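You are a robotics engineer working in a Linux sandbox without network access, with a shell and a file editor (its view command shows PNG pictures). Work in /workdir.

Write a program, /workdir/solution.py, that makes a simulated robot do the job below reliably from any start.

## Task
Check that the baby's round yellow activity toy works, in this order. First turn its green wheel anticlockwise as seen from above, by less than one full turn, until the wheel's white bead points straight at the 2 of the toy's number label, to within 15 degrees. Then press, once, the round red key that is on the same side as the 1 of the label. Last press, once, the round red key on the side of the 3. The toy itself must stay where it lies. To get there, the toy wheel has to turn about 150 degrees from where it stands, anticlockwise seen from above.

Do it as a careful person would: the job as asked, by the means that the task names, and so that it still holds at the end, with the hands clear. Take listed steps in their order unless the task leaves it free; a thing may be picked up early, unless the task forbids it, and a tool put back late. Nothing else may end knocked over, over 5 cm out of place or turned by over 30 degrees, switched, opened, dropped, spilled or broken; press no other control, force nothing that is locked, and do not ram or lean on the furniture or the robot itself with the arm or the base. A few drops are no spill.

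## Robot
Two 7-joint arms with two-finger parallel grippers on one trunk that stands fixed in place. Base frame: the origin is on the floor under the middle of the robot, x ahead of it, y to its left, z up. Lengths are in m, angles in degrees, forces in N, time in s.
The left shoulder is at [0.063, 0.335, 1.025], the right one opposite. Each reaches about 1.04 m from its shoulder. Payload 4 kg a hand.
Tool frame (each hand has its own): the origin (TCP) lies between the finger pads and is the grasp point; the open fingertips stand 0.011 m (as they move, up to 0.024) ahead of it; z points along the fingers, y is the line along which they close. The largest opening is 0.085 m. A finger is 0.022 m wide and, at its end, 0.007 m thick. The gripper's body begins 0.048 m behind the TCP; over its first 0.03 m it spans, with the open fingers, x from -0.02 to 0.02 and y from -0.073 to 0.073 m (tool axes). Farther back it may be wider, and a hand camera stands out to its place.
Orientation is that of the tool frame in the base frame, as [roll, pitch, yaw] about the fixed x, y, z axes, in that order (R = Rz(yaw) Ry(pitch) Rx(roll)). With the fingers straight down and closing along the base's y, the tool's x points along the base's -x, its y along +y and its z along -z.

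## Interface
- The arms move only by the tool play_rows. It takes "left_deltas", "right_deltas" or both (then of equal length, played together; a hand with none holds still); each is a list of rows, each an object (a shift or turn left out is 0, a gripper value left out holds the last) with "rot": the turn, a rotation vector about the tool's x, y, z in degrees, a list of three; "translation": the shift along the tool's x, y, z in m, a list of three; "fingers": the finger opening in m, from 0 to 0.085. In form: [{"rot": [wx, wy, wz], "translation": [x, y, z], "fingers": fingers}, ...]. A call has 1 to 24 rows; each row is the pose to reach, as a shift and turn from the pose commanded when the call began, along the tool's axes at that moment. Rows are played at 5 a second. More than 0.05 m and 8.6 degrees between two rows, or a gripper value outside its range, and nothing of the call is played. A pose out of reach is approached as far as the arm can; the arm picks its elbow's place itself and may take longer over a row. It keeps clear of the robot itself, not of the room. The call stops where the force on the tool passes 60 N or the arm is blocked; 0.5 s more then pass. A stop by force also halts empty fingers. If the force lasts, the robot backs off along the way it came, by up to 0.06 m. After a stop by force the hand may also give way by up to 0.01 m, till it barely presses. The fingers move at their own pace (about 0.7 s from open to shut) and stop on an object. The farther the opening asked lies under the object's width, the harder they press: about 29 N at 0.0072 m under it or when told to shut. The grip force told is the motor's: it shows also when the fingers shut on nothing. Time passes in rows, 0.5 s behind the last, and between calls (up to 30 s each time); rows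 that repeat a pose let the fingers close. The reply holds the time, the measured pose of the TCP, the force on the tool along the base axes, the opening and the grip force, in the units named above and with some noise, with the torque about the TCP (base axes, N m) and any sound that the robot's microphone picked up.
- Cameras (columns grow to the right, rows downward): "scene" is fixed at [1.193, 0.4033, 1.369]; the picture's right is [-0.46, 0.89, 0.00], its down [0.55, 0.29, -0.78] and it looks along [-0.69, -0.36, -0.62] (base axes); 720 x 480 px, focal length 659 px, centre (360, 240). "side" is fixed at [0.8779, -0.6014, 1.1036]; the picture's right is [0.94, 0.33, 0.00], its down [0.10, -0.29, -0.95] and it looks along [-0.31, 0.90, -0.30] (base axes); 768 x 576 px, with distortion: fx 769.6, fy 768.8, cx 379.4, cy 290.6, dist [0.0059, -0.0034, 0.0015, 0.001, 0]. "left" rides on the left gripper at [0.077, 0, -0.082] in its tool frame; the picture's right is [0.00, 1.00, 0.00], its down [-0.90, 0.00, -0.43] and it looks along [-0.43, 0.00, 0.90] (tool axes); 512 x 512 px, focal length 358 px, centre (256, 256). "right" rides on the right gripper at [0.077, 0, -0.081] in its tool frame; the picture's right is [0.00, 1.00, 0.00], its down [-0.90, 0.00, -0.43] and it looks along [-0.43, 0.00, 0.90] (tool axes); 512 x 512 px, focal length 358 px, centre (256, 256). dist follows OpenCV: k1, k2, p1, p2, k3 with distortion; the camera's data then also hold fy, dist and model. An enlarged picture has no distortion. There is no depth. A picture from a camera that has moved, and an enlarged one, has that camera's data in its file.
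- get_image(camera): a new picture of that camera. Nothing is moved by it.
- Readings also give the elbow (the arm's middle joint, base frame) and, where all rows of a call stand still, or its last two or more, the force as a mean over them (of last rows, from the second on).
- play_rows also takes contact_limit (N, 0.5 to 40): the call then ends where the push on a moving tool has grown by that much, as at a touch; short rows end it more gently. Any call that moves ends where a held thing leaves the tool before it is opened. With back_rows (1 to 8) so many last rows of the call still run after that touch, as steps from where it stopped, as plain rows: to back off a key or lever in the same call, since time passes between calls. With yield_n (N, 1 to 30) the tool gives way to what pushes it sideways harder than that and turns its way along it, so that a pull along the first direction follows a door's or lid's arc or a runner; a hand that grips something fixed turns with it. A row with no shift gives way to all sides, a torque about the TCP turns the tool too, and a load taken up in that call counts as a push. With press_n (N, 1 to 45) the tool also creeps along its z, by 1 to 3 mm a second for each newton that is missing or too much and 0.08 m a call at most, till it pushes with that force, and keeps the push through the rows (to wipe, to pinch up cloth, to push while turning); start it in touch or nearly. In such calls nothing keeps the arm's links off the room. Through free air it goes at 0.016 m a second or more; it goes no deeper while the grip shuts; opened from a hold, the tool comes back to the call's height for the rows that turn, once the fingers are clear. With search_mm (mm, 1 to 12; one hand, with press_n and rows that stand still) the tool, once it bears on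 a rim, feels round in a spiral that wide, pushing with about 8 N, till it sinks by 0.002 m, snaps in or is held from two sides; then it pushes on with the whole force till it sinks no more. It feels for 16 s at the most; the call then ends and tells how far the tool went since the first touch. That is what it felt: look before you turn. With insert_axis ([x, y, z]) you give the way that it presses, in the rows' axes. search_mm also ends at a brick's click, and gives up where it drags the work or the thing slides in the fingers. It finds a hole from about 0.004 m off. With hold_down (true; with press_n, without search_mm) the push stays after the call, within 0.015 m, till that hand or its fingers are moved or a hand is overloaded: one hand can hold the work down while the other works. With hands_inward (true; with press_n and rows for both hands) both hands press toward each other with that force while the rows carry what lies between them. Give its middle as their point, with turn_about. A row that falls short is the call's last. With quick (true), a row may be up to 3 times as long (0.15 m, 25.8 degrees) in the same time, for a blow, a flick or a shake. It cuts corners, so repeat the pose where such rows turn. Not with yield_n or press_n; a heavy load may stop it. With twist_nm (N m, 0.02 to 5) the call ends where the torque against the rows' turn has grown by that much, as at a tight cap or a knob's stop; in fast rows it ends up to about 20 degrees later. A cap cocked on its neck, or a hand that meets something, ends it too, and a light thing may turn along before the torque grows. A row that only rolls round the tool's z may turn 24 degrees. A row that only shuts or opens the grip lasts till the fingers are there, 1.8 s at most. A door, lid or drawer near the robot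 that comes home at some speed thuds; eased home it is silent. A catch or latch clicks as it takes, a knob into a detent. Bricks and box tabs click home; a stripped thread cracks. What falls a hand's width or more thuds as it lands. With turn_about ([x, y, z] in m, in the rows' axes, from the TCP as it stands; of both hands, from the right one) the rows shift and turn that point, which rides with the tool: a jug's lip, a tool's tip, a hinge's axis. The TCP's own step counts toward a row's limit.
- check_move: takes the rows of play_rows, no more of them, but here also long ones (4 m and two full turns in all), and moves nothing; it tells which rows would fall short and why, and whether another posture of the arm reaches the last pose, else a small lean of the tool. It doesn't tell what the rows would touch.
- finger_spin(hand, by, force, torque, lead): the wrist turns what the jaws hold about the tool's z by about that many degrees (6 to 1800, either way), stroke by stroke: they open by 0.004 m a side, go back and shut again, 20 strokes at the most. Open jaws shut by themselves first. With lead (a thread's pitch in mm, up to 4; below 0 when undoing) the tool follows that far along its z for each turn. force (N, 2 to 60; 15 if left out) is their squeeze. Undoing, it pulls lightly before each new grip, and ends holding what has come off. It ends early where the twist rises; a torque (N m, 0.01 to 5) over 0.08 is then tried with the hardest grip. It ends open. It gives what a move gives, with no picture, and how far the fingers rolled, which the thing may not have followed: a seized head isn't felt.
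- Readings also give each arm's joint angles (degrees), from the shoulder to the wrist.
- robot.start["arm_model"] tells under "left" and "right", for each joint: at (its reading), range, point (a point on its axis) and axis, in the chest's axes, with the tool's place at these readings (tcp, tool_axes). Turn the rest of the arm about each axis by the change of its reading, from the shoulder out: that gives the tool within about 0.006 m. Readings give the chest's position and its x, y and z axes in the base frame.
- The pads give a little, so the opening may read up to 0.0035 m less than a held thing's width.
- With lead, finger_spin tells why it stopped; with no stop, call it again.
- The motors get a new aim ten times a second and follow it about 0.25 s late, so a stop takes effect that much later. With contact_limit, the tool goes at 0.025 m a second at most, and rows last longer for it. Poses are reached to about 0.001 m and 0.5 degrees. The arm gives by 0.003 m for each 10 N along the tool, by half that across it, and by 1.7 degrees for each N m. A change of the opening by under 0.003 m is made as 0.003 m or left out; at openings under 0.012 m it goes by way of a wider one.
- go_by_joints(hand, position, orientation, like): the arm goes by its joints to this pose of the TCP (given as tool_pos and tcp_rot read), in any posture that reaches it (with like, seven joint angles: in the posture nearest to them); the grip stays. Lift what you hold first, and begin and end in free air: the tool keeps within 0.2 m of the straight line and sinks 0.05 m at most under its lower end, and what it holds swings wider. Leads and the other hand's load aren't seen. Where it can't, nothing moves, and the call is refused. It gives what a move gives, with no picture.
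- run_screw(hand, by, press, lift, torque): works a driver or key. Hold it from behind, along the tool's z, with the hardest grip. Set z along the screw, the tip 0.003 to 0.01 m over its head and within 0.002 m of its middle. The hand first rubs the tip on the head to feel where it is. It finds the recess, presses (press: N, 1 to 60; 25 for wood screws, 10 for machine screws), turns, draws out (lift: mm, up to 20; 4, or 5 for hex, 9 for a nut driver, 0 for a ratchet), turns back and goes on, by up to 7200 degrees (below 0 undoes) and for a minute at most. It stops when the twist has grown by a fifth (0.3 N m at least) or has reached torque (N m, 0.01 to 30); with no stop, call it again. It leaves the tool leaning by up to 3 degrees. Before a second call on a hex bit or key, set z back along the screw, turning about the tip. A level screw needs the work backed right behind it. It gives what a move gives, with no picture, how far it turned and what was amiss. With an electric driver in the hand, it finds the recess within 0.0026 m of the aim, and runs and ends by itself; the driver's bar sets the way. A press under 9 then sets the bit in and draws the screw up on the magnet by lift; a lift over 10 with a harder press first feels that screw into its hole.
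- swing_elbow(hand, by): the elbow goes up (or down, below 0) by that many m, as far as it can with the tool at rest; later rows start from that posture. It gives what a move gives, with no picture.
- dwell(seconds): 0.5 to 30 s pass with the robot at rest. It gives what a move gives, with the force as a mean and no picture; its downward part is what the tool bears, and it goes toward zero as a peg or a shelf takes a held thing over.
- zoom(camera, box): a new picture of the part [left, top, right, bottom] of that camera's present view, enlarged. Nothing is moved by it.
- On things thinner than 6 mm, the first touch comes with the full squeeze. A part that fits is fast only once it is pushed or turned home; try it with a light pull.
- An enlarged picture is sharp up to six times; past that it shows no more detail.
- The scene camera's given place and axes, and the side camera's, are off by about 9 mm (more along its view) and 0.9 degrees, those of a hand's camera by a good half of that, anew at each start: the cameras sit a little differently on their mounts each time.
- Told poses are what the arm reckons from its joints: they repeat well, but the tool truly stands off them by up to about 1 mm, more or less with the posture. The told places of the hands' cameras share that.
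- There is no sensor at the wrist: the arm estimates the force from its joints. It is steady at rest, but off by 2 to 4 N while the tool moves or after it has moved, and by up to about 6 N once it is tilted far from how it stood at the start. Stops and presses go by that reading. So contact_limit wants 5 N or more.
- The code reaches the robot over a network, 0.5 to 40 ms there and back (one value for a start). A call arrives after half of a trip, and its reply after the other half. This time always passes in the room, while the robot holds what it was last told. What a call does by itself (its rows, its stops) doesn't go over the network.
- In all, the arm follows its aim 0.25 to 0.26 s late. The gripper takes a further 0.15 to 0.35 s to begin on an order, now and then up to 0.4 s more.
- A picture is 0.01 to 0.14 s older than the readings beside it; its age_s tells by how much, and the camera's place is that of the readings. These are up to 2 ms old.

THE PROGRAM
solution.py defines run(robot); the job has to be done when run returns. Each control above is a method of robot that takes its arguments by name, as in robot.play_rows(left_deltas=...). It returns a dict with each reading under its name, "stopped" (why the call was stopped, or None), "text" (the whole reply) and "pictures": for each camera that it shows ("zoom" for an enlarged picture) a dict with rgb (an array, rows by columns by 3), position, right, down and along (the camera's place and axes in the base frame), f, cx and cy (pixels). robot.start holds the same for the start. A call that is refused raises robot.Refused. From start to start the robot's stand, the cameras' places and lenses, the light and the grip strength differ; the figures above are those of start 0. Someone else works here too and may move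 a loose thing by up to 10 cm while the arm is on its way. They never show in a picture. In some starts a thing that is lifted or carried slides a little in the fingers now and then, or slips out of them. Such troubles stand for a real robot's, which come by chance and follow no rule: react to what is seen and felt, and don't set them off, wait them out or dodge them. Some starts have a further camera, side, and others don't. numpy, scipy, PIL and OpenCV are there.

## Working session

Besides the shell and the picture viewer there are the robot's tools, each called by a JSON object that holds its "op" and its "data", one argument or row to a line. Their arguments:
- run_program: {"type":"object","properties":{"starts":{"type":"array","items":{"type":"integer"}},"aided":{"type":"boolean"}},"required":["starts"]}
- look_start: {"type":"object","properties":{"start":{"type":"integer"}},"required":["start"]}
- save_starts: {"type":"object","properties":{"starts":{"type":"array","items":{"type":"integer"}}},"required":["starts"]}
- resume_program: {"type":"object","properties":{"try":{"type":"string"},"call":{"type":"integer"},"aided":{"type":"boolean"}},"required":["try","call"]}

Start 0 reads:
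time_s: 0.0
left_tool_pos: [0.5822, 0.338, 0.9368]
left_tcp_rot: [180.0, 0.1, 179.8]
left_contact_force: [0.0, 0.0, 0.0]
left_wrist_torque: [0.0, 0.0, 0.0]
left_opening: 0.085
left_grasp_force: 0.1
left_joint angles: [27.8, 41.1, 52.5, 81.4, -33.0, 73.5, -152.8]
left_elbow: [0.3119, 0.2061, 1.3389]
right_tool_pos: [0.5233, -0.1474, 0.993]
right_tcp_rot: [-180.0, -0.1, 179.9]
right_contact_force: [0.0, 0.0, 0.0]
right_wrist_torque: [0.0, 0.0, 0.0]
right_opening: 0.085
right_grasp_force: 0.1
right_joint angles: [1.4, 32.2, -34.0, 78.3, 18.0, 74.9, 143.9]
right_elbow: [0.2811, -0.3311, 1.3831]
chest position: [-0.0, 0.0, 1.0248]
chest axes: [[1.0, 0.0, 0.0], [0.0, 1.0, 0.0], [0.0, 0.0, 1.0]]
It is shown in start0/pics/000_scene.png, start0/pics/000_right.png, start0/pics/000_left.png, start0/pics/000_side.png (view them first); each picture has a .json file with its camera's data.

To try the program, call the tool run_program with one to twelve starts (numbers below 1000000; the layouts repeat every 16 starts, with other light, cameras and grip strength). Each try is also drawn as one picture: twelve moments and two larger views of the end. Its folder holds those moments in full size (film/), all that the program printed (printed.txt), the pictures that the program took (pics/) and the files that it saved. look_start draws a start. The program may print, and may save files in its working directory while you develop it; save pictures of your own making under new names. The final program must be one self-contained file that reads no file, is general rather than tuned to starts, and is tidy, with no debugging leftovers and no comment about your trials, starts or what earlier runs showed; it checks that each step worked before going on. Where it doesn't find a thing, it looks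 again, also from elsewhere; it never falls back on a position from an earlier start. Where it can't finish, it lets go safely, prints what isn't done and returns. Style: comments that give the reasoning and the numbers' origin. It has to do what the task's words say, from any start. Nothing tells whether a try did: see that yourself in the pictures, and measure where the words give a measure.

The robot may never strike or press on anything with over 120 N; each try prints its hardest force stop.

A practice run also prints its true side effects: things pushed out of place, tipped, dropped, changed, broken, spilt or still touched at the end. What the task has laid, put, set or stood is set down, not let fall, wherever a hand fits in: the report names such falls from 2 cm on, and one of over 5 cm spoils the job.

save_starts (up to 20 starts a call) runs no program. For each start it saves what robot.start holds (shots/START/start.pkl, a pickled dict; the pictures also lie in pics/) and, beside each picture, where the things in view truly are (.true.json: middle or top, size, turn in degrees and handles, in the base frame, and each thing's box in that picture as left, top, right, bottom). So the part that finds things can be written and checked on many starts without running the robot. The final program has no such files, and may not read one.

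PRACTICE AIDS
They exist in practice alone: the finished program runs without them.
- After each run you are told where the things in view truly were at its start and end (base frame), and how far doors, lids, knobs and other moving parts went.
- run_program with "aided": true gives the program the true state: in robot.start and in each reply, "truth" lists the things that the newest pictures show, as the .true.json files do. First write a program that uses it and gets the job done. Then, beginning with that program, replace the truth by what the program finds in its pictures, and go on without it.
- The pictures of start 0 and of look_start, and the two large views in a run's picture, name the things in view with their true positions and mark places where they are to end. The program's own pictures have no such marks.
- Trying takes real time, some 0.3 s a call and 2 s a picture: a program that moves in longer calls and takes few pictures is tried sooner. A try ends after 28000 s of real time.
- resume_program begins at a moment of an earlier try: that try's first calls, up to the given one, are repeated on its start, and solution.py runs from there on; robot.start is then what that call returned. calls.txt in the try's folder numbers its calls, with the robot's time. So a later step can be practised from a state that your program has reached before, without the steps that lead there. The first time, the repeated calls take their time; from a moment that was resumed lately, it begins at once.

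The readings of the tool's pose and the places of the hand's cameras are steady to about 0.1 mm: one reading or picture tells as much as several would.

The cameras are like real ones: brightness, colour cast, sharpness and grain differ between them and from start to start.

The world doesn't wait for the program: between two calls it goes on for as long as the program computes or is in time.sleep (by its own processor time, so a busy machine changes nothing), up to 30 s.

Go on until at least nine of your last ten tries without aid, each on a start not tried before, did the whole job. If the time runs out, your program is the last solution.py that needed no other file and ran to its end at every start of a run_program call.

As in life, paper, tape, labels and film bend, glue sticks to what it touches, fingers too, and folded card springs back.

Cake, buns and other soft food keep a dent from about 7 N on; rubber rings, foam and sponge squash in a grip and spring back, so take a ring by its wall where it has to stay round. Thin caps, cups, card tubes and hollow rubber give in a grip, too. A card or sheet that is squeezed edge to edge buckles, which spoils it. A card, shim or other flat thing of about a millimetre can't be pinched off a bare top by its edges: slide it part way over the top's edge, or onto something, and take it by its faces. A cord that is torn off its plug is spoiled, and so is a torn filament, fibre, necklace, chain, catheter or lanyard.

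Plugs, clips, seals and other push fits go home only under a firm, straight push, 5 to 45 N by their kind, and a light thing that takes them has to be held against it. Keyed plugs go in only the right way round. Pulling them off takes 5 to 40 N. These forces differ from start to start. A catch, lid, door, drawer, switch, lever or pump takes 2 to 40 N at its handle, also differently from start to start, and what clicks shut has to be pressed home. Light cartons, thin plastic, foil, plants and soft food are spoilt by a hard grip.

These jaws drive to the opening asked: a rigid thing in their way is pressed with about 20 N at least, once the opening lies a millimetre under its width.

```bash
cd /workdir; ls -laR . | head -50; cat start0/pics/*.json
```

```text
.:
total 16
drwxr-xr-x  4 agent agent 4096 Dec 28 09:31 .
drwxr-xr-x 22 root  root  4096 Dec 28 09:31 ..
drwxr-xr-x  2 agent agent 4096 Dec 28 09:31 pics
drwxr-xr-x  3 agent agent 4096 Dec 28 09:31 start0

./pics:
total 8
drwxr-xr-x 2 agent agent 4096 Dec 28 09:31 .
drwxr-xr-x 4 agent agent 4096 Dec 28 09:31 ..

./start0:
total 12
drwxr-xr-x 3 agent agent 4096 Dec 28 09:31 .
drwxr-xr-x 4 agent agent 4096 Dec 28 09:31 ..
drwxr-xr-x 2 agent agent 4096 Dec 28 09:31 pics

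./start0/pics:
total 1584
drwxr-xr-x 2 agent agent   4096 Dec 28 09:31 .
drwxr-xr-x 3 agent agent   4096 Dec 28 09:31 ..
-rw-r--r-- 1 agent agent    192 Jan  1  1970 000_left.json
-rw-r--r-- 1 agent agent 329838 Jan  1  1970 000_left.png
-rw-r--r-- 1 agent agent    197 Jan  1  1970 000_right.json
-rw-r--r-- 1 agent agent 272119 Jan  1  1970 000_right.png
-rw-r--r-- 1 agent agent    194 Jan  1  1970 000_scene.json
-rw-r--r-- 1 agent agent 517614 Jan  1  1970 000_scene.png
-rw-r--r-- 1 agent agent    274 Jan  1  1970 000_side.json
-rw-r--r-- 1 agent agent 470999 Jan  1  1970 000_side.png
{"position": [0.504, 0.3385, 1.0193], "right": [0.003, 1.0, 0.001], "down": [0.9014, -0.003, 0.4329], "along": [0.4329, -0.0005, -0.9014], "f": 357.6, "cx": 256.0, "cy": 256.0, "age_s": 0.023}{"position": [0.4445, -0.1458, 1.0742], "right": [0.0029, 1.0, 0.0004], "down": [0.9028, -0.0029, 0.4302], "along": [0.4302, -0.0009, -0.9028], "f": 357.6, "cx": 256.0, "cy": 256.0, "age_s": 0.036}{"position": [1.193, 0.4033, 1.369], "right": [-0.4615, 0.8871, 0.0], "down": [0.554, 0.2883, -0.781], "along": [-0.6928, -0.3605, -0.6245], "f": 659.4, "cx": 360.0, "cy": 240.0, "age_s": 0.087}{"position": [0.8779, -0.6014, 1.1036], "right": [0.945, 0.3272, 0.0], "down": [0.0993, -0.2868, -0.9528], "along": [-0.3118, 0.9004, -0.3035], "f": 769.6, "cx": 379.4, "cy": 290.6, "fy": 768.8, "dist": [0.0059, -0.0034, 0.0015, 0.001, 0], "model": "radial", "age_s": 0.106}
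```

View /workdir/start0/pics/000_scene.png

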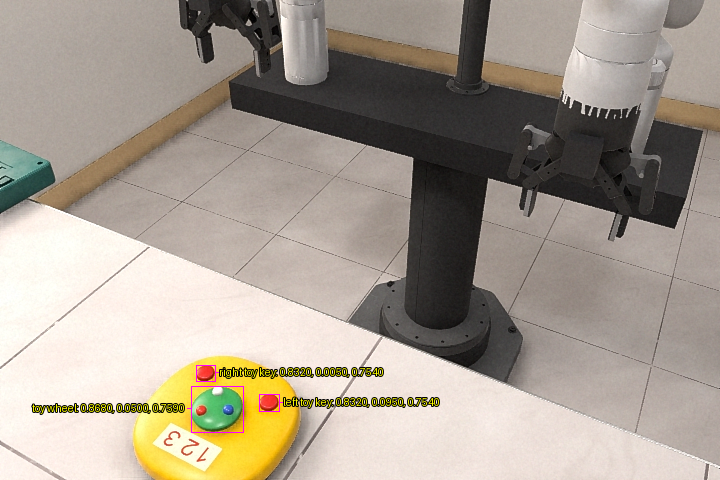

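View /workdir/start0/pics/000_right.png

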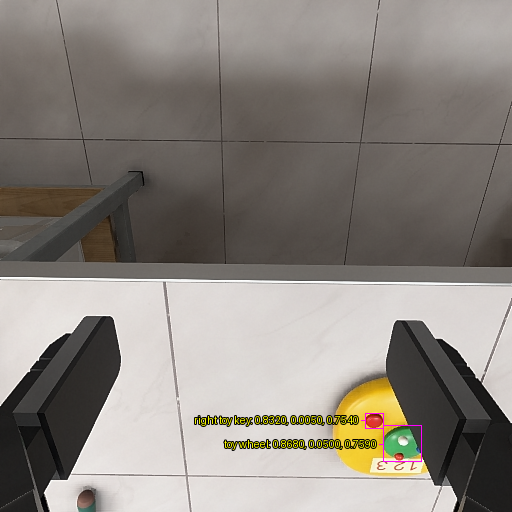

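View /workdir/start0/pics/000_left.png

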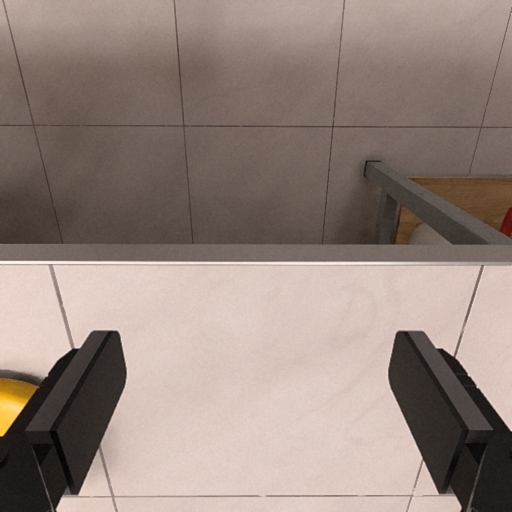

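View /workdir/start0/pics/000_side.png

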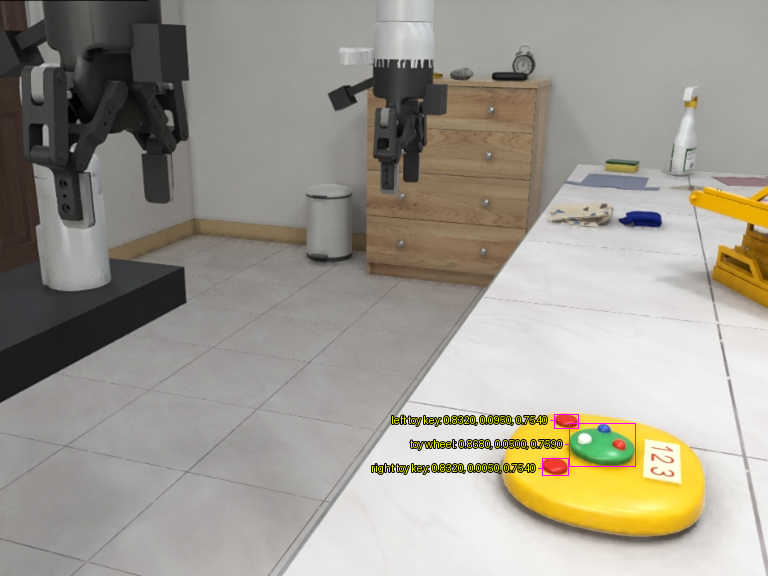

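{"op": "save_starts", "data": {
  "starts": [0,1,2,3,4,5,6,7,8,9,10,11,12,13,14,15]
}}

```text
shots/0: start.pkl, pics/000_scene.true.json, pics/000_right.true.json, pics/000_left.true.json, pics/000_side.true.json
shots/1: start.pkl, pics/000_scene.true.json, pics/000_right.true.json, pics/000_left.true.json, pics/000_side.true.json
shots/2: start.pkl, pics/000_scene.true.json, pics/000_right.true.json, pics/000_left.true.json, pics/000_side.true.json
shots/3: start.pkl, pics/000_scene.true.json, pics/000_right.true.json, pics/000_left.true.json, pics/000_side.true.json
shots/4: start.pkl, pics/000_scene.true.json, pics/000_right.true.json, pics/000_left.true.json, pics/000_side.true.json
shots/5: start.pkl, pics/000_scene.true.json, pics/000_right.true.json, pics/000_left.true.json, pics/000_side.true.json
shots/6: start.pkl, pics/000_scene.true.json, pics/000_right.true.json, pics/000_left.true.json, pics/000_side.true.json
shots/7: start.pkl, pics/000_scene.true.json, pics/000_right.true.json, pics/000_left.true.json, pics/000_side.true.json
shots/8: start.pkl, pics/000_scene.true.json, pics/000_right.true.json, pics/000_left.true.json, pics/000_side.true.json
shots/9: start.pkl, pics/000_scene.true.json, pics/000_right.true.json, pics/000_left.true.json, pics/000_side.true.json
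shots/10: start.pkl, pics/000_scene.true.json, pics/000_right.true.json, pics/000_left.true.json, pics/000_side.true.json
shots/11: start.pkl, pics/000_scene.true.json, pics/000_right.true.json, pics/000_left.true.json, pics/000_side.true.json
shots/12: start.pkl, pics/000_scene.true.json, pics/000_right.true.json, pics/000_left.true.json, pics/000_side.true.json
shots/13: start.pkl, pics/000_scene.true.json, pics/000_right.true.json, pics/000_left.true.json, pics/000_side.true.json
shots/14: start.pkl, pics/000_scene.true.json, pics/000_right.true.json, pics/000_left.true.json, pics/000_side.true.json
shots/15: start.pkl, pics/000_scene.true.json, pics/000_right.true.json, pics/000_left.true.json, pics/000_side.true.json
```

```bash
cd /workdir; ls shots/0 shots/0/pics; cat shots/0/pics/000_scene.true.json; echo; python3 -c "
import pickle, json
for i in range(16):
    s=pickle.load(open(f'shots/{i}/start.pkl','rb'))
    if i==0:
        for k,v in s.items():
            if k!='pictures': print(k,':',v)
        for c,p in s['pictures'].items(): print(c,{k:v for k,v in p.items() if k!='rgb'})
    print(i, list(s['pictures']), s['left_tool_pos'], s['left_tcp_rot'], s['right_tool_pos'], s['right_tcp_rot'], s['chest position'], s['pictures']['scene']['position'])
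    print('   ',open(f'shots/{i}/pics/000_scene.true.json').read().replace('\n',''))
"; nproc; python3 -c "import cv2,scipy,numpy;print(cv2.__version__,scipy.__version__,numpy.__version__)"
```

```text
shots/0:
pics
start.pkl

shots/0/pics:
000_left.json
000_left.png
000_left.true.json
000_right.json
000_right.png
000_right.true.json
000_scene.json
000_scene.png
000_scene.true.json
000_side.json
000_side.png
000_side.true.json
{"time_s": 0.0, "things": [{"name": "toy wheel", "centre": [0.868, 0.05, 0.759], "moves": "turns", "axis": [0.0, 0.0, 1.0], "pivot": [0.868, 0.05, 0.754], "now": 60.0, "shut_open": [0.0, 180.0], "box": [191, 386, 243, 432]}, {"name": "left toy key", "centre": [0.832, 0.095, 0.754], "moves": "slides", "axis": [0.0, 0.0, -1.0], "now": -0.0, "shut_open": [0.0, 0.003], "box": [259, 394, 279, 411]}, {"name": "right toy key", "centre": [0.832, 0.005, 0.754], "moves": "slides", "axis": [0.0, 0.0, -1.0], "now": -0.0, "shut_open": [0.0, 0.003], "box": [196, 365, 215, 381]}]}
stopped : None
text : time_s: 0.0
left_tool_pos: [0.5822, 0.338, 0.9368]
left_tcp_rot: [180.0, 0.1, 179.8]
left_contact_force: [0.0, 0.0, 0.0]
left_wrist_torque: [0.0, 0.0, 0.0]
left_opening: 0.085
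left_grasp_force: 0.1
left_joint angles: [27.8, 41.1, 52.5, 81.4, -33.0, 73.5, -152.8]
left_elbow: [0.3119, 0.2061, 1.3389]
right_tool_pos: [0.5233, -0.1474, 0.993]
right_tcp_rot: [-180.0, -0.1, 179.9]
right_contact_force: [0.0, 0.0, 0.0]
right_wrist_torque: [0.0, 0.0, 0.0]
right_opening: 0.085
right_grasp_force: 0.1
right_joint angles: [1.4, 32.2, -34.0, 78.3, 18.0, 74.9, 143.9]
right_elbow: [0.2811, -0.3311, 1.3831]
chest position: [-0.0, 0.0, 1.0248]
chest axes: [[1.0, 0.0, 0.0], [0.0, 1.0, 0.0], [0.0, 0.0, 1.0]]
time_s : 0.0
left_tool_pos : [0.5822, 0.338, 0.9368]
left_tcp_rot : [180.0, 0.1, 179.8]
left_contact_force : [0.0, 0.0, 0.0]
left_wrist_torque : [0.0, 0.0, 0.0]
left_opening : 0.085
left_grasp_force : 0.1
left_joint angles : [27.8, 41.1, 52.5, 81.4, -33.0, 73.5, -152.8]
left_elbow : [0.3119, 0.2061, 1.3389]
right_tool_pos : [0.5233, -0.1474, 0.993]
right_tcp_rot : [-180.0, -0.1, 179.9]
right_contact_force : [0.0, 0.0, 0.0]
right_wrist_torque : [0.0, 0.0, 0.0]
right_opening : 0.085
right_grasp_force : 0.1
right_joint angles : [1.4, 32.2, -34.0, 78.3, 18.0, 74.9, 143.9]
right_elbow : [0.2811, -0.3311, 1.3831]
chest position : [-0.0, 0.0, 1.0248]
chest axes : [[1.0, 0.0, 0.0], [0.0, 1.0, 0.0], [0.0, 0.0, 1.0]]
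arm_model : {'left': {'at': [27.82, 41.07, 52.53, 81.43, -32.95, 73.46, -152.75], 'range': [[-175.0, 175.0], [-126.0, 126.0], [-175.0, 175.0], [2.0, 145.0], [-175.0, 175.0], [-117.0, 117.0], [-175.0, 175.0]], 'point': [[0.06, 0.33, -0.1284], [0.0625, 0.3348, 0.0], [0.1877, 0.2759, 0.1586], [0.3116, 0.2062, 0.3139], [0.4911, 0.292, 0.2516], [0.5816, 0.3381, 0.2216], [0.582, 0.3381, 0.0541]], 'axis': [[0.0, 0.0, -1.0], [0.4667, 0.8844, 0.0], [0.5811, -0.3066, 0.7539], [-0.2453, 0.8173, 0.5215], [0.8539, 0.4368, -0.2829], [-0.4555, 0.8902, -0.0003], [0.0018, 0.0006, -1.0]], 'slides': [False, False, False, False, False, False, False], 'tcp': [0.5823, 0.3381, -0.0879], 'tool_axes': [[-1.0, 0.0027, -0.0018], [0.0027, 1.0, 0.0006], [0.0018, 0.0006, -1.0]]}, 'right': {'at': [1.42, 32.23, -33.99, 78.27, 17.96, 74.92, 143.91], 'range': [[-175.0, 175.0], [-126.0, 126.0], [-175.0, 175.0], [2.0, 145.0], [-175.0, 175.0], [-117.0, 117.0], [-175.0, 175.0]], 'point': [[0.06, -0.33, -0.1284], [0.0601, -0.3354, 0.0], [0.1725, -0.339, 0.178], [0.2815, -0.331, 0.3578], [0.4412, -0.2076, 0.3053], [0.5239, -0.1474, 0.2777], [0.5236, -0.1473, 0.1102]], 'axis': [[0.0, 0.0, 1.0], [-0.0248, 0.9997, 0.0], [-0.5332, -0.0132, -0.8459], [-0.4933, 0.8172, 0.2982], [-0.7814, -0.5669, 0.261], [-0.5871, 0.8095, 0.0006], [0.0011, 0.0001, 1.0]], 'slides': [False, False, False, False, False, False, False], 'tcp': [0.5234, -0.1473, -0.0318], 'tool_axes': [[-1.0, 0.0024, 0.0011], [0.0024, 1.0, -0.0001], [-0.0011, -0.0001, -1.0]]}}
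scene {'position': array([1.193 , 0.4033, 1.369 ]), 'right': array([-0.4615,  0.8871,  0.    ]), 'down': array([ 0.554 ,  0.2883, -0.781 ]), 'along': array([-0.6928, -0.3605, -0.6245]), 'f': 659.4, 'cx': 360.0, 'cy': 240.0, 'age_s': 0.087}
right {'position': array([ 0.4445, -0.1458,  1.0742]), 'right': array([2.9e-03, 1.0e+00, 4.0e-04]), 'down': array([ 0.9028, -0.0029,  0.4302]), 'along': array([ 4.302e-01, -9.000e-04, -9.028e-01]), 'f': 357.6, 'cx': 256.0, 'cy': 256.0, 'age_s': 0.036}
left {'position': array([0.504 , 0.3385, 1.0193]), 'right': array([0.003, 1.   , 0.001]), 'down': array([ 0.9014, -0.003 ,  0.4329]), 'along': array([ 4.329e-01, -5.000e-04, -9.014e-01]), 'f': 357.6, 'cx': 256.0, 'cy': 256.0, 'age_s': 0.023}
side {'position': array([ 0.8779, -0.6014,  1.1036]), 'right': array([0.945 , 0.3272, 0.    ]), 'down': array([ 0.0993, -0.2868, -0.9528]), 'along': array([-0.3118,  0.9004, -0.3035]), 'f': 769.6, 'cx': 379.4, 'cy': 290.6, 'fy': 768.8, 'dist': array([ 0.0059, -0.0034,  0.0015,  0.001 ,  0.    ]), 'model': 'radial', 'age_s': 0.106}
0 ['scene', 'right', 'left', 'side'] [0.5822, 0.338, 0.9368] [180.0, 0.1, 179.8] [0.5233, -0.1474, 0.993] [-180.0, -0.1, 179.9] [-0.0, 0.0, 1.0248] [1.193  0.4033 1.369 ]
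    {"time_s": 0.0, "things": [{"name": "toy wheel", "centre": [0.868, 0.05, 0.759], "moves": "turns", "axis": [0.0, 0.0, 1.0], "pivot": [0.868, 0.05, 0.754], "now": 60.0, "shut_open": [0.0, 180.0], "box": [191, 386, 243, 432]}, {"name": "left toy key", "centre": [0.832, 0.095, 0.754], "moves": "slides", "axis": [0.0, 0.0, -1.0], "now": -0.0, "shut_open": [0.0, 0.003], "box": [259, 394, 279, 411]}, {"name": "right toy key", "centre": [0.832, 0.005, 0.754], "moves": "slides", "axis": [0.0, 0.0, -1.0], "now": -0.0, "shut_open": [0.0, 0.003], "box": [196, 365, 215, 381]}]}
1 ['scene', 'right', 'left', 'side'] [0.4939, 0.2264, 1.0121] [180.0, 0.1, 179.9] [0.4961, -0.2225, 0.991] [180.0, 0.0, -180.0] [-0.0001, 0.0001, 1.0246] [1.0283 0.5155 1.2735]
    {"time_s": 0.0, "things": [{"name": "toy wheel", "centre": [0.818, 0.0, 0.759], "moves": "turns", "axis": [0.0, 0.0, 1.0], "pivot": [0.818, 0.0, 0.754], "now": 60.0, "shut_open": [0.0, 180.0], "box": [172, 359, 225, 401]}, {"name": "left toy key", "centre": [0.782, 0.045, 0.754], "moves": "slides", "axis": [0.0, 0.0, -1.0], "now": -0.0, "shut_open": [0.0, 0.003], "box": [239, 380, 259, 396]}, {"name": "right toy key", "centre": [0.782, -0.045, 0.754], "moves": "slides", "axis": [0.0, 0.0, -1.0], "now": -0.0, "shut_open": [0.0, 0.003], "box": [197, 340, 216, 355]}]}
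2 ['scene', 'right', 'left', 'side'] [0.4923, 0.2293, 1.0035] [-180.0, 0.0, 180.0] [0.5232, -0.258, 0.9844] [180.0, 0.0, -180.0] [0.0, -0.0001, 1.0247] [1.3423 0.0048 1.277 ]
    {"time_s": 0.0, "things": [{"name": "toy wheel", "centre": [0.868, 0.0, 0.759], "moves": "turns", "axis": [0.0, 0.0, 1.0], "pivot": [0.868, 0.0, 0.754], "now": 60.0, "shut_open": [0.0, 180.0], "box": [322, 392, 377, 437]}, {"name": "left toy key", "centre": [0.832, 0.045, 0.754], "moves": "slides", "axis": [0.0, 0.0, -1.0], "now": -0.0, "shut_open": [0.0, 0.003], "box": [382, 384, 402, 401]}, {"name": "right toy key", "centre": [0.832, -0.045, 0.754], "moves": "slides", "axis": [0.0, 0.0, -1.0], "now": -0.0, "shut_open": [0.0, 0.003], "box": [300, 381, 320, 398]}]}
3 ['scene', 'right', 'left', 'side'] [0.4887, 0.2377, 1.0131] [-180.0, 0.0, -180.0] [0.5226, -0.1495, 0.9697] [179.9, 0.1, -179.9] [-0.0001, 0.0, 1.0247] [ 0.818  -0.463   1.4084]
    {"time_s": 0.0, "things": [{"name": "toy wheel", "centre": [0.868, 0.05, 0.759], "moves": "turns", "axis": [0.0, 0.0, 1.0], "pivot": [0.868, 0.05, 0.754], "now": 60.0, "shut_open": [0.0, 180.0], "box": [493, 364, 542, 406]}, {"name": "left toy key", "centre": [0.832, 0.095, 0.754], "moves": "slides", "axis": [0.0, 0.0, -1.0], "now": -0.0, "shut_open": [0.0, 0.003], "box": [483, 343, 501, 359]}, {"name": "right toy key", "centre": [0.832, 0.005, 0.754], "moves": "slides", "axis": [0.0, 0.0, -1.0], "now": -0.0, "shut_open": [0.0, 0.003], "box": [472, 401, 491, 419]}]}
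4 ['scene', 'right', 'left', 'side'] [0.5769, 0.2491, 0.9313] [180.0, 0.0, 180.0] [0.515, -0.272, 1.0018] [180.0, 0.0, 179.9] [-0.0001, 0.0, 1.0247] [1.2598 0.1409 1.3423]
    {"time_s": 0.0, "things": [{"name": "toy wheel", "centre": [0.818, 0.0, 0.759], "moves": "turns", "axis": [0.0, 0.0, 1.0], "pivot": [0.818, 0.0, 0.754], "now": 60.0, "shut_open": [0.0, 180.0], "box": [283, 397, 336, 442]}, {"name": "left toy key", "centre": [0.782, 0.045, 0.754], "moves": "slides", "axis": [0.0, 0.0, -1.0], "now": -0.0, "shut_open": [0.0, 0.003], "box": [346, 392, 365, 409]}, {"name": "right toy key", "centre": [0.782, -0.045, 0.754], "moves": "slides", "axis": [0.0, 0.0, -1.0], "now": -0.0, "shut_open": [0.0, 0.003], "box": [270, 382, 289, 398]}, {"name": "baby activity toy", "centre": [0.82, 0.0, 0.736], "size": [0.175, 0.175, 0.033], "yaw": -90.0, "tilt": 0, "foot_top_z": [0.72, 0.753], "box": [228, 368, 389, 480]}]}
5 ['scene', 'right', 'left', 'side'] [0.5741, 0.252, 0.9522] [180.0, 0.0, -180.0] [0.5028, -0.2078, 1.0371] [180.0, 0.1, 179.9] [-0.0, 0.0001, 1.0249] [ 1.0869 -0.2318  1.4954]
    {"time_s": 0.0, "things": [{"name": "toy wheel", "centre": [0.868, 0.0, 0.759], "moves": "turns", "axis": [0.0, 0.0, 1.0], "pivot": [0.868, 0.0, 0.754], "now": 60.0, "shut_open": [0.0, 180.0], "box": [452, 378, 501, 425]}, {"name": "left toy key", "centre": [0.832, 0.045, 0.754], "moves": "slides", "axis": [0.0, 0.0, -1.0], "now": -0.0, "shut_open": [0.0, 0.003], "box": [485, 354, 504, 372]}, {"name": "right toy key", "centre": [0.832, -0.045, 0.754], "moves": "slides", "axis": [0.0, 0.0, -1.0], "now": -0.0, "shut_open": [0.0, 0.003], "box": [419, 380, 437, 398]}, {"name": "baby activity toy", "centre": [0.87, 0.0, 0.736], "size": [0.175, 0.175, 0.033], "yaw": -90.0, "tilt": 0, "foot_top_z":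 [0.72, 0.753], "box": [398, 339, 553, 480]}]}
6 ['scene', 'right', 'left', 'side'] [0.4917, 0.2308, 1.0115] [179.9, 0.0, -180.0] [0.5158, -0.1714, 0.9411] [180.0, 0.0, -180.0] [-0.0001, 0.0001, 1.0246] [ 1.1833 -0.3706  1.2541]
    {"time_s": 0.0, "things": [{"name": "toy wheel", "centre": [0.868, 0.05, 0.759], "moves": "turns", "axis": [0.0, 0.0, 1.0], "pivot": [0.868, 0.05, 0.754], "now": 60.0, "shut_open": [0.0, 180.0], "box": [479, 401, 535, 444]}, {"name": "left toy key", "centre": [0.832, 0.095, 0.754], "moves": "slides", "axis": [0.0, 0.0, -1.0], "now": -0.0, "shut_open": [0.0, 0.003], "box": [501, 380, 521, 396]}, {"name": "right toy key", "centre": [0.832, 0.005, 0.754], "moves": "slides", "axis": [0.0, 0.0, -1.0], "now": -0.0, "shut_open": [0.0, 0.003], "box": [441, 412, 462, 430]}]}
7 ['scene', 'right', 'left', 'side'] [0.5045, 0.2015, 1.0256] [-179.9, 0.0, -180.0] [0.5156, -0.1748, 0.992] [179.9, 0.1, 179.8] [-0.0, 0.0, 1.0247] [1.0643 0.2569 1.4259]
    {"time_s": 0.0, "things": [{"name": "toy wheel", "centre": [0.818, 0.0, 0.759], "moves": "turns", "axis": [0.0, 0.0, 1.0], "pivot": [0.818, 0.0, 0.754], "now": 60.0, "shut_open": [0.0, 180.0], "box": [229, 385, 280, 433]}, {"name": "left toy key", "centre": [0.782, 0.045, 0.754], "moves": "slides", "axis": [0.0, 0.0, -1.0], "now": -0.0, "shut_open": [0.0, 0.003], "box": [296, 390, 315, 409]}, {"name": "right toy key", "centre": [0.782, -0.045, 0.754], "moves": "slides", "axis": [0.0, 0.0, -1.0], "now": -0.0, "shut_open": [0.0, 0.003], "box": [229, 362, 248, 379]}, {"name": "baby activity toy", "centre": [0.82, 0.0, 0.736], "size": [0.175, 0.175, 0.033], "yaw": -90.0, "tilt": 0, "foot_top_z": [0.72, 0.753], "box": [174, 349, 336, 480]}]}
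8 ['scene', 'right', 'left', 'side'] [0.5162, 0.1699, 1.0142] [180.0, 0.1, 180.0] [0.5133, -0.1785, 0.9705] [180.0, -0.1, -179.9] [-0.0, 0.0001, 1.0246] [1.2378 0.083  1.3432]
    {"time_s": 0.0, "things": [{"name": "toy wheel", "centre": [0.868, 0.0, 0.759], "moves": "turns", "axis": [0.0, 0.0, 1.0], "pivot": [0.868, 0.0, 0.754], "now": 60.0, "shut_open": [0.0, 180.0], "box": [300, 407, 357, 459]}, {"name": "left toy key", "centre": [0.832, 0.045, 0.754], "moves": "slides", "axis": [0.0, 0.0, -1.0], "now": -0.0, "shut_open": [0.0, 0.003], "box": [366, 398, 387, 417]}, {"name": "right toy key", "centre": [0.832, -0.045, 0.754], "moves": "slides", "axis": [0.0, 0.0, -1.0], "now": -0.0, "shut_open": [0.0, 0.003], "box": [281, 390, 302, 410]}]}
9 ['scene', 'right', 'left', 'side'] [0.5513, 0.2983, 0.9508] [180.0, 0.0, 180.0] [0.5547, -0.2924, 0.9433] [-180.0, 0.0, -180.0] [-0.0001, 0.0002, 1.0248] [ 1.2221 -0.2622  1.3592]
    {"time_s": 0.0, "things": [{"name": "toy wheel", "centre": [0.818, 0.0, 0.759], "moves": "turns", "axis": [0.0, 0.0, 1.0], "pivot": [0.818, 0.0, 0.754], "now": 60.0, "shut_open": [0.0, 180.0], "box": [431, 375, 482, 419]}, {"name": "left toy key", "centre": [0.782, 0.045, 0.754], "moves": "slides", "axis": [0.0, 0.0, -1.0], "now": -0.0, "shut_open": [0.0, 0.003], "box": [466, 356, 485, 372]}, {"name": "right toy key", "centre": [0.782, -0.045, 0.754], "moves": "slides", "axis": [0.0, 0.0, -1.0], "now": -0.0, "shut_open": [0.0, 0.003], "box": [397, 377, 416, 394]}, {"name": "baby activity toy", "centre": [0.82, 0.0, 0.736], "size": [0.175, 0.175, 0.033], "yaw": -90.0, "tilt": 0, "foot_top_z": [0.72, 0.753], "box": [375, 346, 538, 480]}]}
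10 ['scene', 'right', 'left', 'side'] [0.5057, 0.1987, 0.9917] [-180.0, 0.0, -180.0] [0.5041, -0.202, 0.9964] [180.0, 0.0, -180.0] [-0.0001, -0.0002, 1.0247] [1.1372 0.3629 1.3353]
    {"time_s": 0.0, "things": [{"name": "toy wheel", "centre": [0.868, 0.0, 0.759], "moves": "turns", "axis": [0.0, 0.0, 1.0], "pivot": [0.868, 0.0, 0.754], "now": 60.0, "shut_open": [0.0, 180.0], "box": [182, 397, 238, 446]}, {"name": "left toy key", "centre": [0.832, 0.045, 0.754], "moves": "slides", "axis": [0.0, 0.0, -1.0], "now": -0.0, "shut_open": [0.0, 0.003], "box": [256, 409, 277, 428]}, {"name": "right toy key", "centre": [0.832, -0.045, 0.754], "moves": "slides", "axis": [0.0, 0.0, -1.0], "now": -0.0, "shut_open": [0.0, 0.003], "box": [193, 373, 214, 391]}]}
11 ['scene', 'right', 'left', 'side'] [0.4877, 0.2389, 1.0206] [-180.0, -0.1, -180.0] [0.4914, -0.2318, 1.0163] [180.0, 0.0, 180.0] [-0.0002, 0.0, 1.0247] [1.1521 0.1415 1.4825]
    {"time_s": 0.0, "things": [{"name": "toy wheel", "centre": [0.868, 0.0, 0.759], "moves": "turns", "axis": [0.0, 0.0, 1.0], "pivot": [0.868, 0.0, 0.754], "now": 60.0, "shut_open": [0.0, 180.0], "box": [277, 411, 324, 457]}, {"name": "left toy key", "centre": [0.832, 0.045, 0.754], "moves": "slides", "axis": [0.0, 0.0, -1.0], "now": -0.0, "shut_open": [0.0, 0.003], "box": [334, 404, 351, 421]}, {"name": "right toy key", "centre": [0.832, -0.045, 0.754], "moves": "slides", "axis": [0.0, 0.0, -1.0], "now": -0.0, "shut_open": [0.0, 0.003], "box": [264, 393, 282, 410]}]}
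12 ['scene', 'right', 'left', 'side'] [0.4859, 0.2435, 1.0383] [-180.0, 0.0, -180.0] [0.5709, -0.2595, 0.954] [-180.0, 0.0, 180.0] [-0.0, 0.0, 1.0248] [ 1.1897 -0.2704  1.4297]
    {"time_s": 0.0, "things": [{"name": "toy wheel", "centre": [0.868, 0.0, 0.759], "moves": "turns", "axis": [0.0, 0.0, 1.0], "pivot": [0.868, 0.0, 0.754], "now": 60.0, "shut_open": [0.0, 180.0], "box": [452, 418, 501, 463]}, {"name": "left toy key", "centre": [0.832, 0.045, 0.754], "moves": "slides", "axis": [0.0, 0.0, -1.0], "now": -0.0, "shut_open": [0.0, 0.003], "box": [485, 397, 503, 414]}, {"name": "right toy key", "centre": [0.832, -0.045, 0.754], "moves": "slides", "axis": [0.0, 0.0, -1.0], "now": -0.0, "shut_open": [0.0, 0.003], "box": [420, 419, 438, 437]}]}
13 ['scene', 'right', 'left', 'side'] [0.5743, 0.2517, 0.9504] [180.0, 0.0, 180.0] [0.4959, -0.2231, 0.9892] [-180.0, 0.0, 179.9] [0.0001, -0.0002, 1.0249] [1.106  0.2757 1.4638]
    {"time_s": 0.0, "things": [{"name": "toy wheel", "centre": [0.868, 0.0, 0.759], "moves": "turns", "axis": [0.0, 0.0, 1.0], "pivot": [0.868, 0.0, 0.754], "now": 60.0, "shut_open": [0.0, 180.0], "box": [214, 413, 265, 462]}, {"name": "left toy key", "centre": [0.832, 0.045, 0.754], "moves": "slides", "axis": [0.0, 0.0, -1.0], "now": -0.0, "shut_open": [0.0, 0.003], "box": [281, 418, 300, 437]}, {"name": "right toy key", "centre": [0.832, -0.045, 0.754], "moves": "slides", "axis": [0.0, 0.0, -1.0], "now": -0.0, "shut_open": [0.0, 0.003], "box": [216, 388, 235, 406]}, {"name": "baby activity toy", "centre": [0.87, 0.0, 0.736], "size": [0.175, 0.175, 0.033], "yaw": -90.0, "tilt": 0, "foot_top_z": [0.72, 0.753], "box": [159, 374, 322, 480]}]}
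14 ['scene', 'right', 'left', 'side'] [0.4906, 0.2336, 1.031] [180.0, 0.1, 179.9] [0.5521, -0.2043, 0.9296] [-179.9, 0.1, 179.9] [-0.0, -0.0001, 1.0248] [ 1.0904 -0.5018  1.2655]
    {"time_s": 0.0, "things": [{"name": "toy wheel", "centre": [0.868, 0.0, 0.759], "moves": "turns", "axis": [0.0, 0.0, 1.0], "pivot": [0.868, 0.0, 0.754], "now": 60.0, "shut_open": [0.0, 180.0], "box": [480, 398, 536, 441]}, {"name": "left toy key", "centre": [0.832, 0.045, 0.754], "moves": "slides", "axis": [0.0, 0.0, -1.0], "now": -0.0, "shut_open": [0.0, 0.003], "box": [489, 376, 509, 392]}, {"name": "right toy key", "centre": [0.832, -0.045, 0.754], "moves": "slides", "axis": [0.0, 0.0, -1.0], "now": -0.0, "shut_open": [0.0, 0.003], "box": [444, 419, 465, 437]}, {"name": "baby activity toy", "centre": [0.87, 0.0, 0.736], "size": [0.175, 0.175, 0.033], "yaw": -90.0, "tilt": 0, "foot_top_z": [0.72, 0.753], "box": [419, 371, 597, 480]}]}
15 ['scene', 'right', 'left', 'side'] [0.4937, 0.2273, 1.0038] [180.0, 0.0, -180.0] [0.4862, -0.2425, 0.9959] [-180.0, -0.1, 180.0] [-0.0, 0.0001, 1.0248] [ 0.926 -0.515  1.401]
    {"time_s": 0.0, "things": [{"name": "toy wheel", "centre": [0.868, 0.0, 0.759], "moves": "turns", "axis": [0.0, 0.0, 1.0], "pivot": [0.868, 0.0, 0.754], "now": 60.0, "shut_open": [0.0, 180.0], "box": [527, 386, 578, 429]}, {"name": "left toy key", "centre": [0.832, 0.045, 0.754], "moves": "slides", "axis": [0.0, 0.0, -1.0], "now": -0.0, "shut_open": [0.0, 0.003], "box": [527, 361, 545, 377]}, {"name": "right toy key", "centre": [0.832, -0.045, 0.754], "moves": "slides", "axis": [0.0, 0.0, -1.0], "now": -0.0, "shut_open": [0.0, 0.003], "box": [498, 414, 518, 432]}]}
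2
4.12.0 1.16.1 2.3.5
```

```bash
cd /workdir; python3 -c "
import pickle, numpy as np, cv2
from PIL import Image
for cam,(w,h) in dict(scene=(480,320),side=(480,360),right=(384,384),left=(384,384)).items():
    ims=[]
    for i in range(16):
        s=pickle.load(open(f'shots/{i}/start.pkl','rb'))
        im=cv2.resize(s['pictures'][cam]['rgb'],(w,h),interpolation=cv2.INTER_AREA)
        cv2.putText(im,str(i),(5,25),0,0.8,(255,0,0),2)
        ims.append(im)
    Image.fromarray(np.vstack([np.hstack(ims[r*4:r*4+4]) for r in range(4)])).save(f'pics/m_{cam}.png')
"
```

```text
(no output)
```

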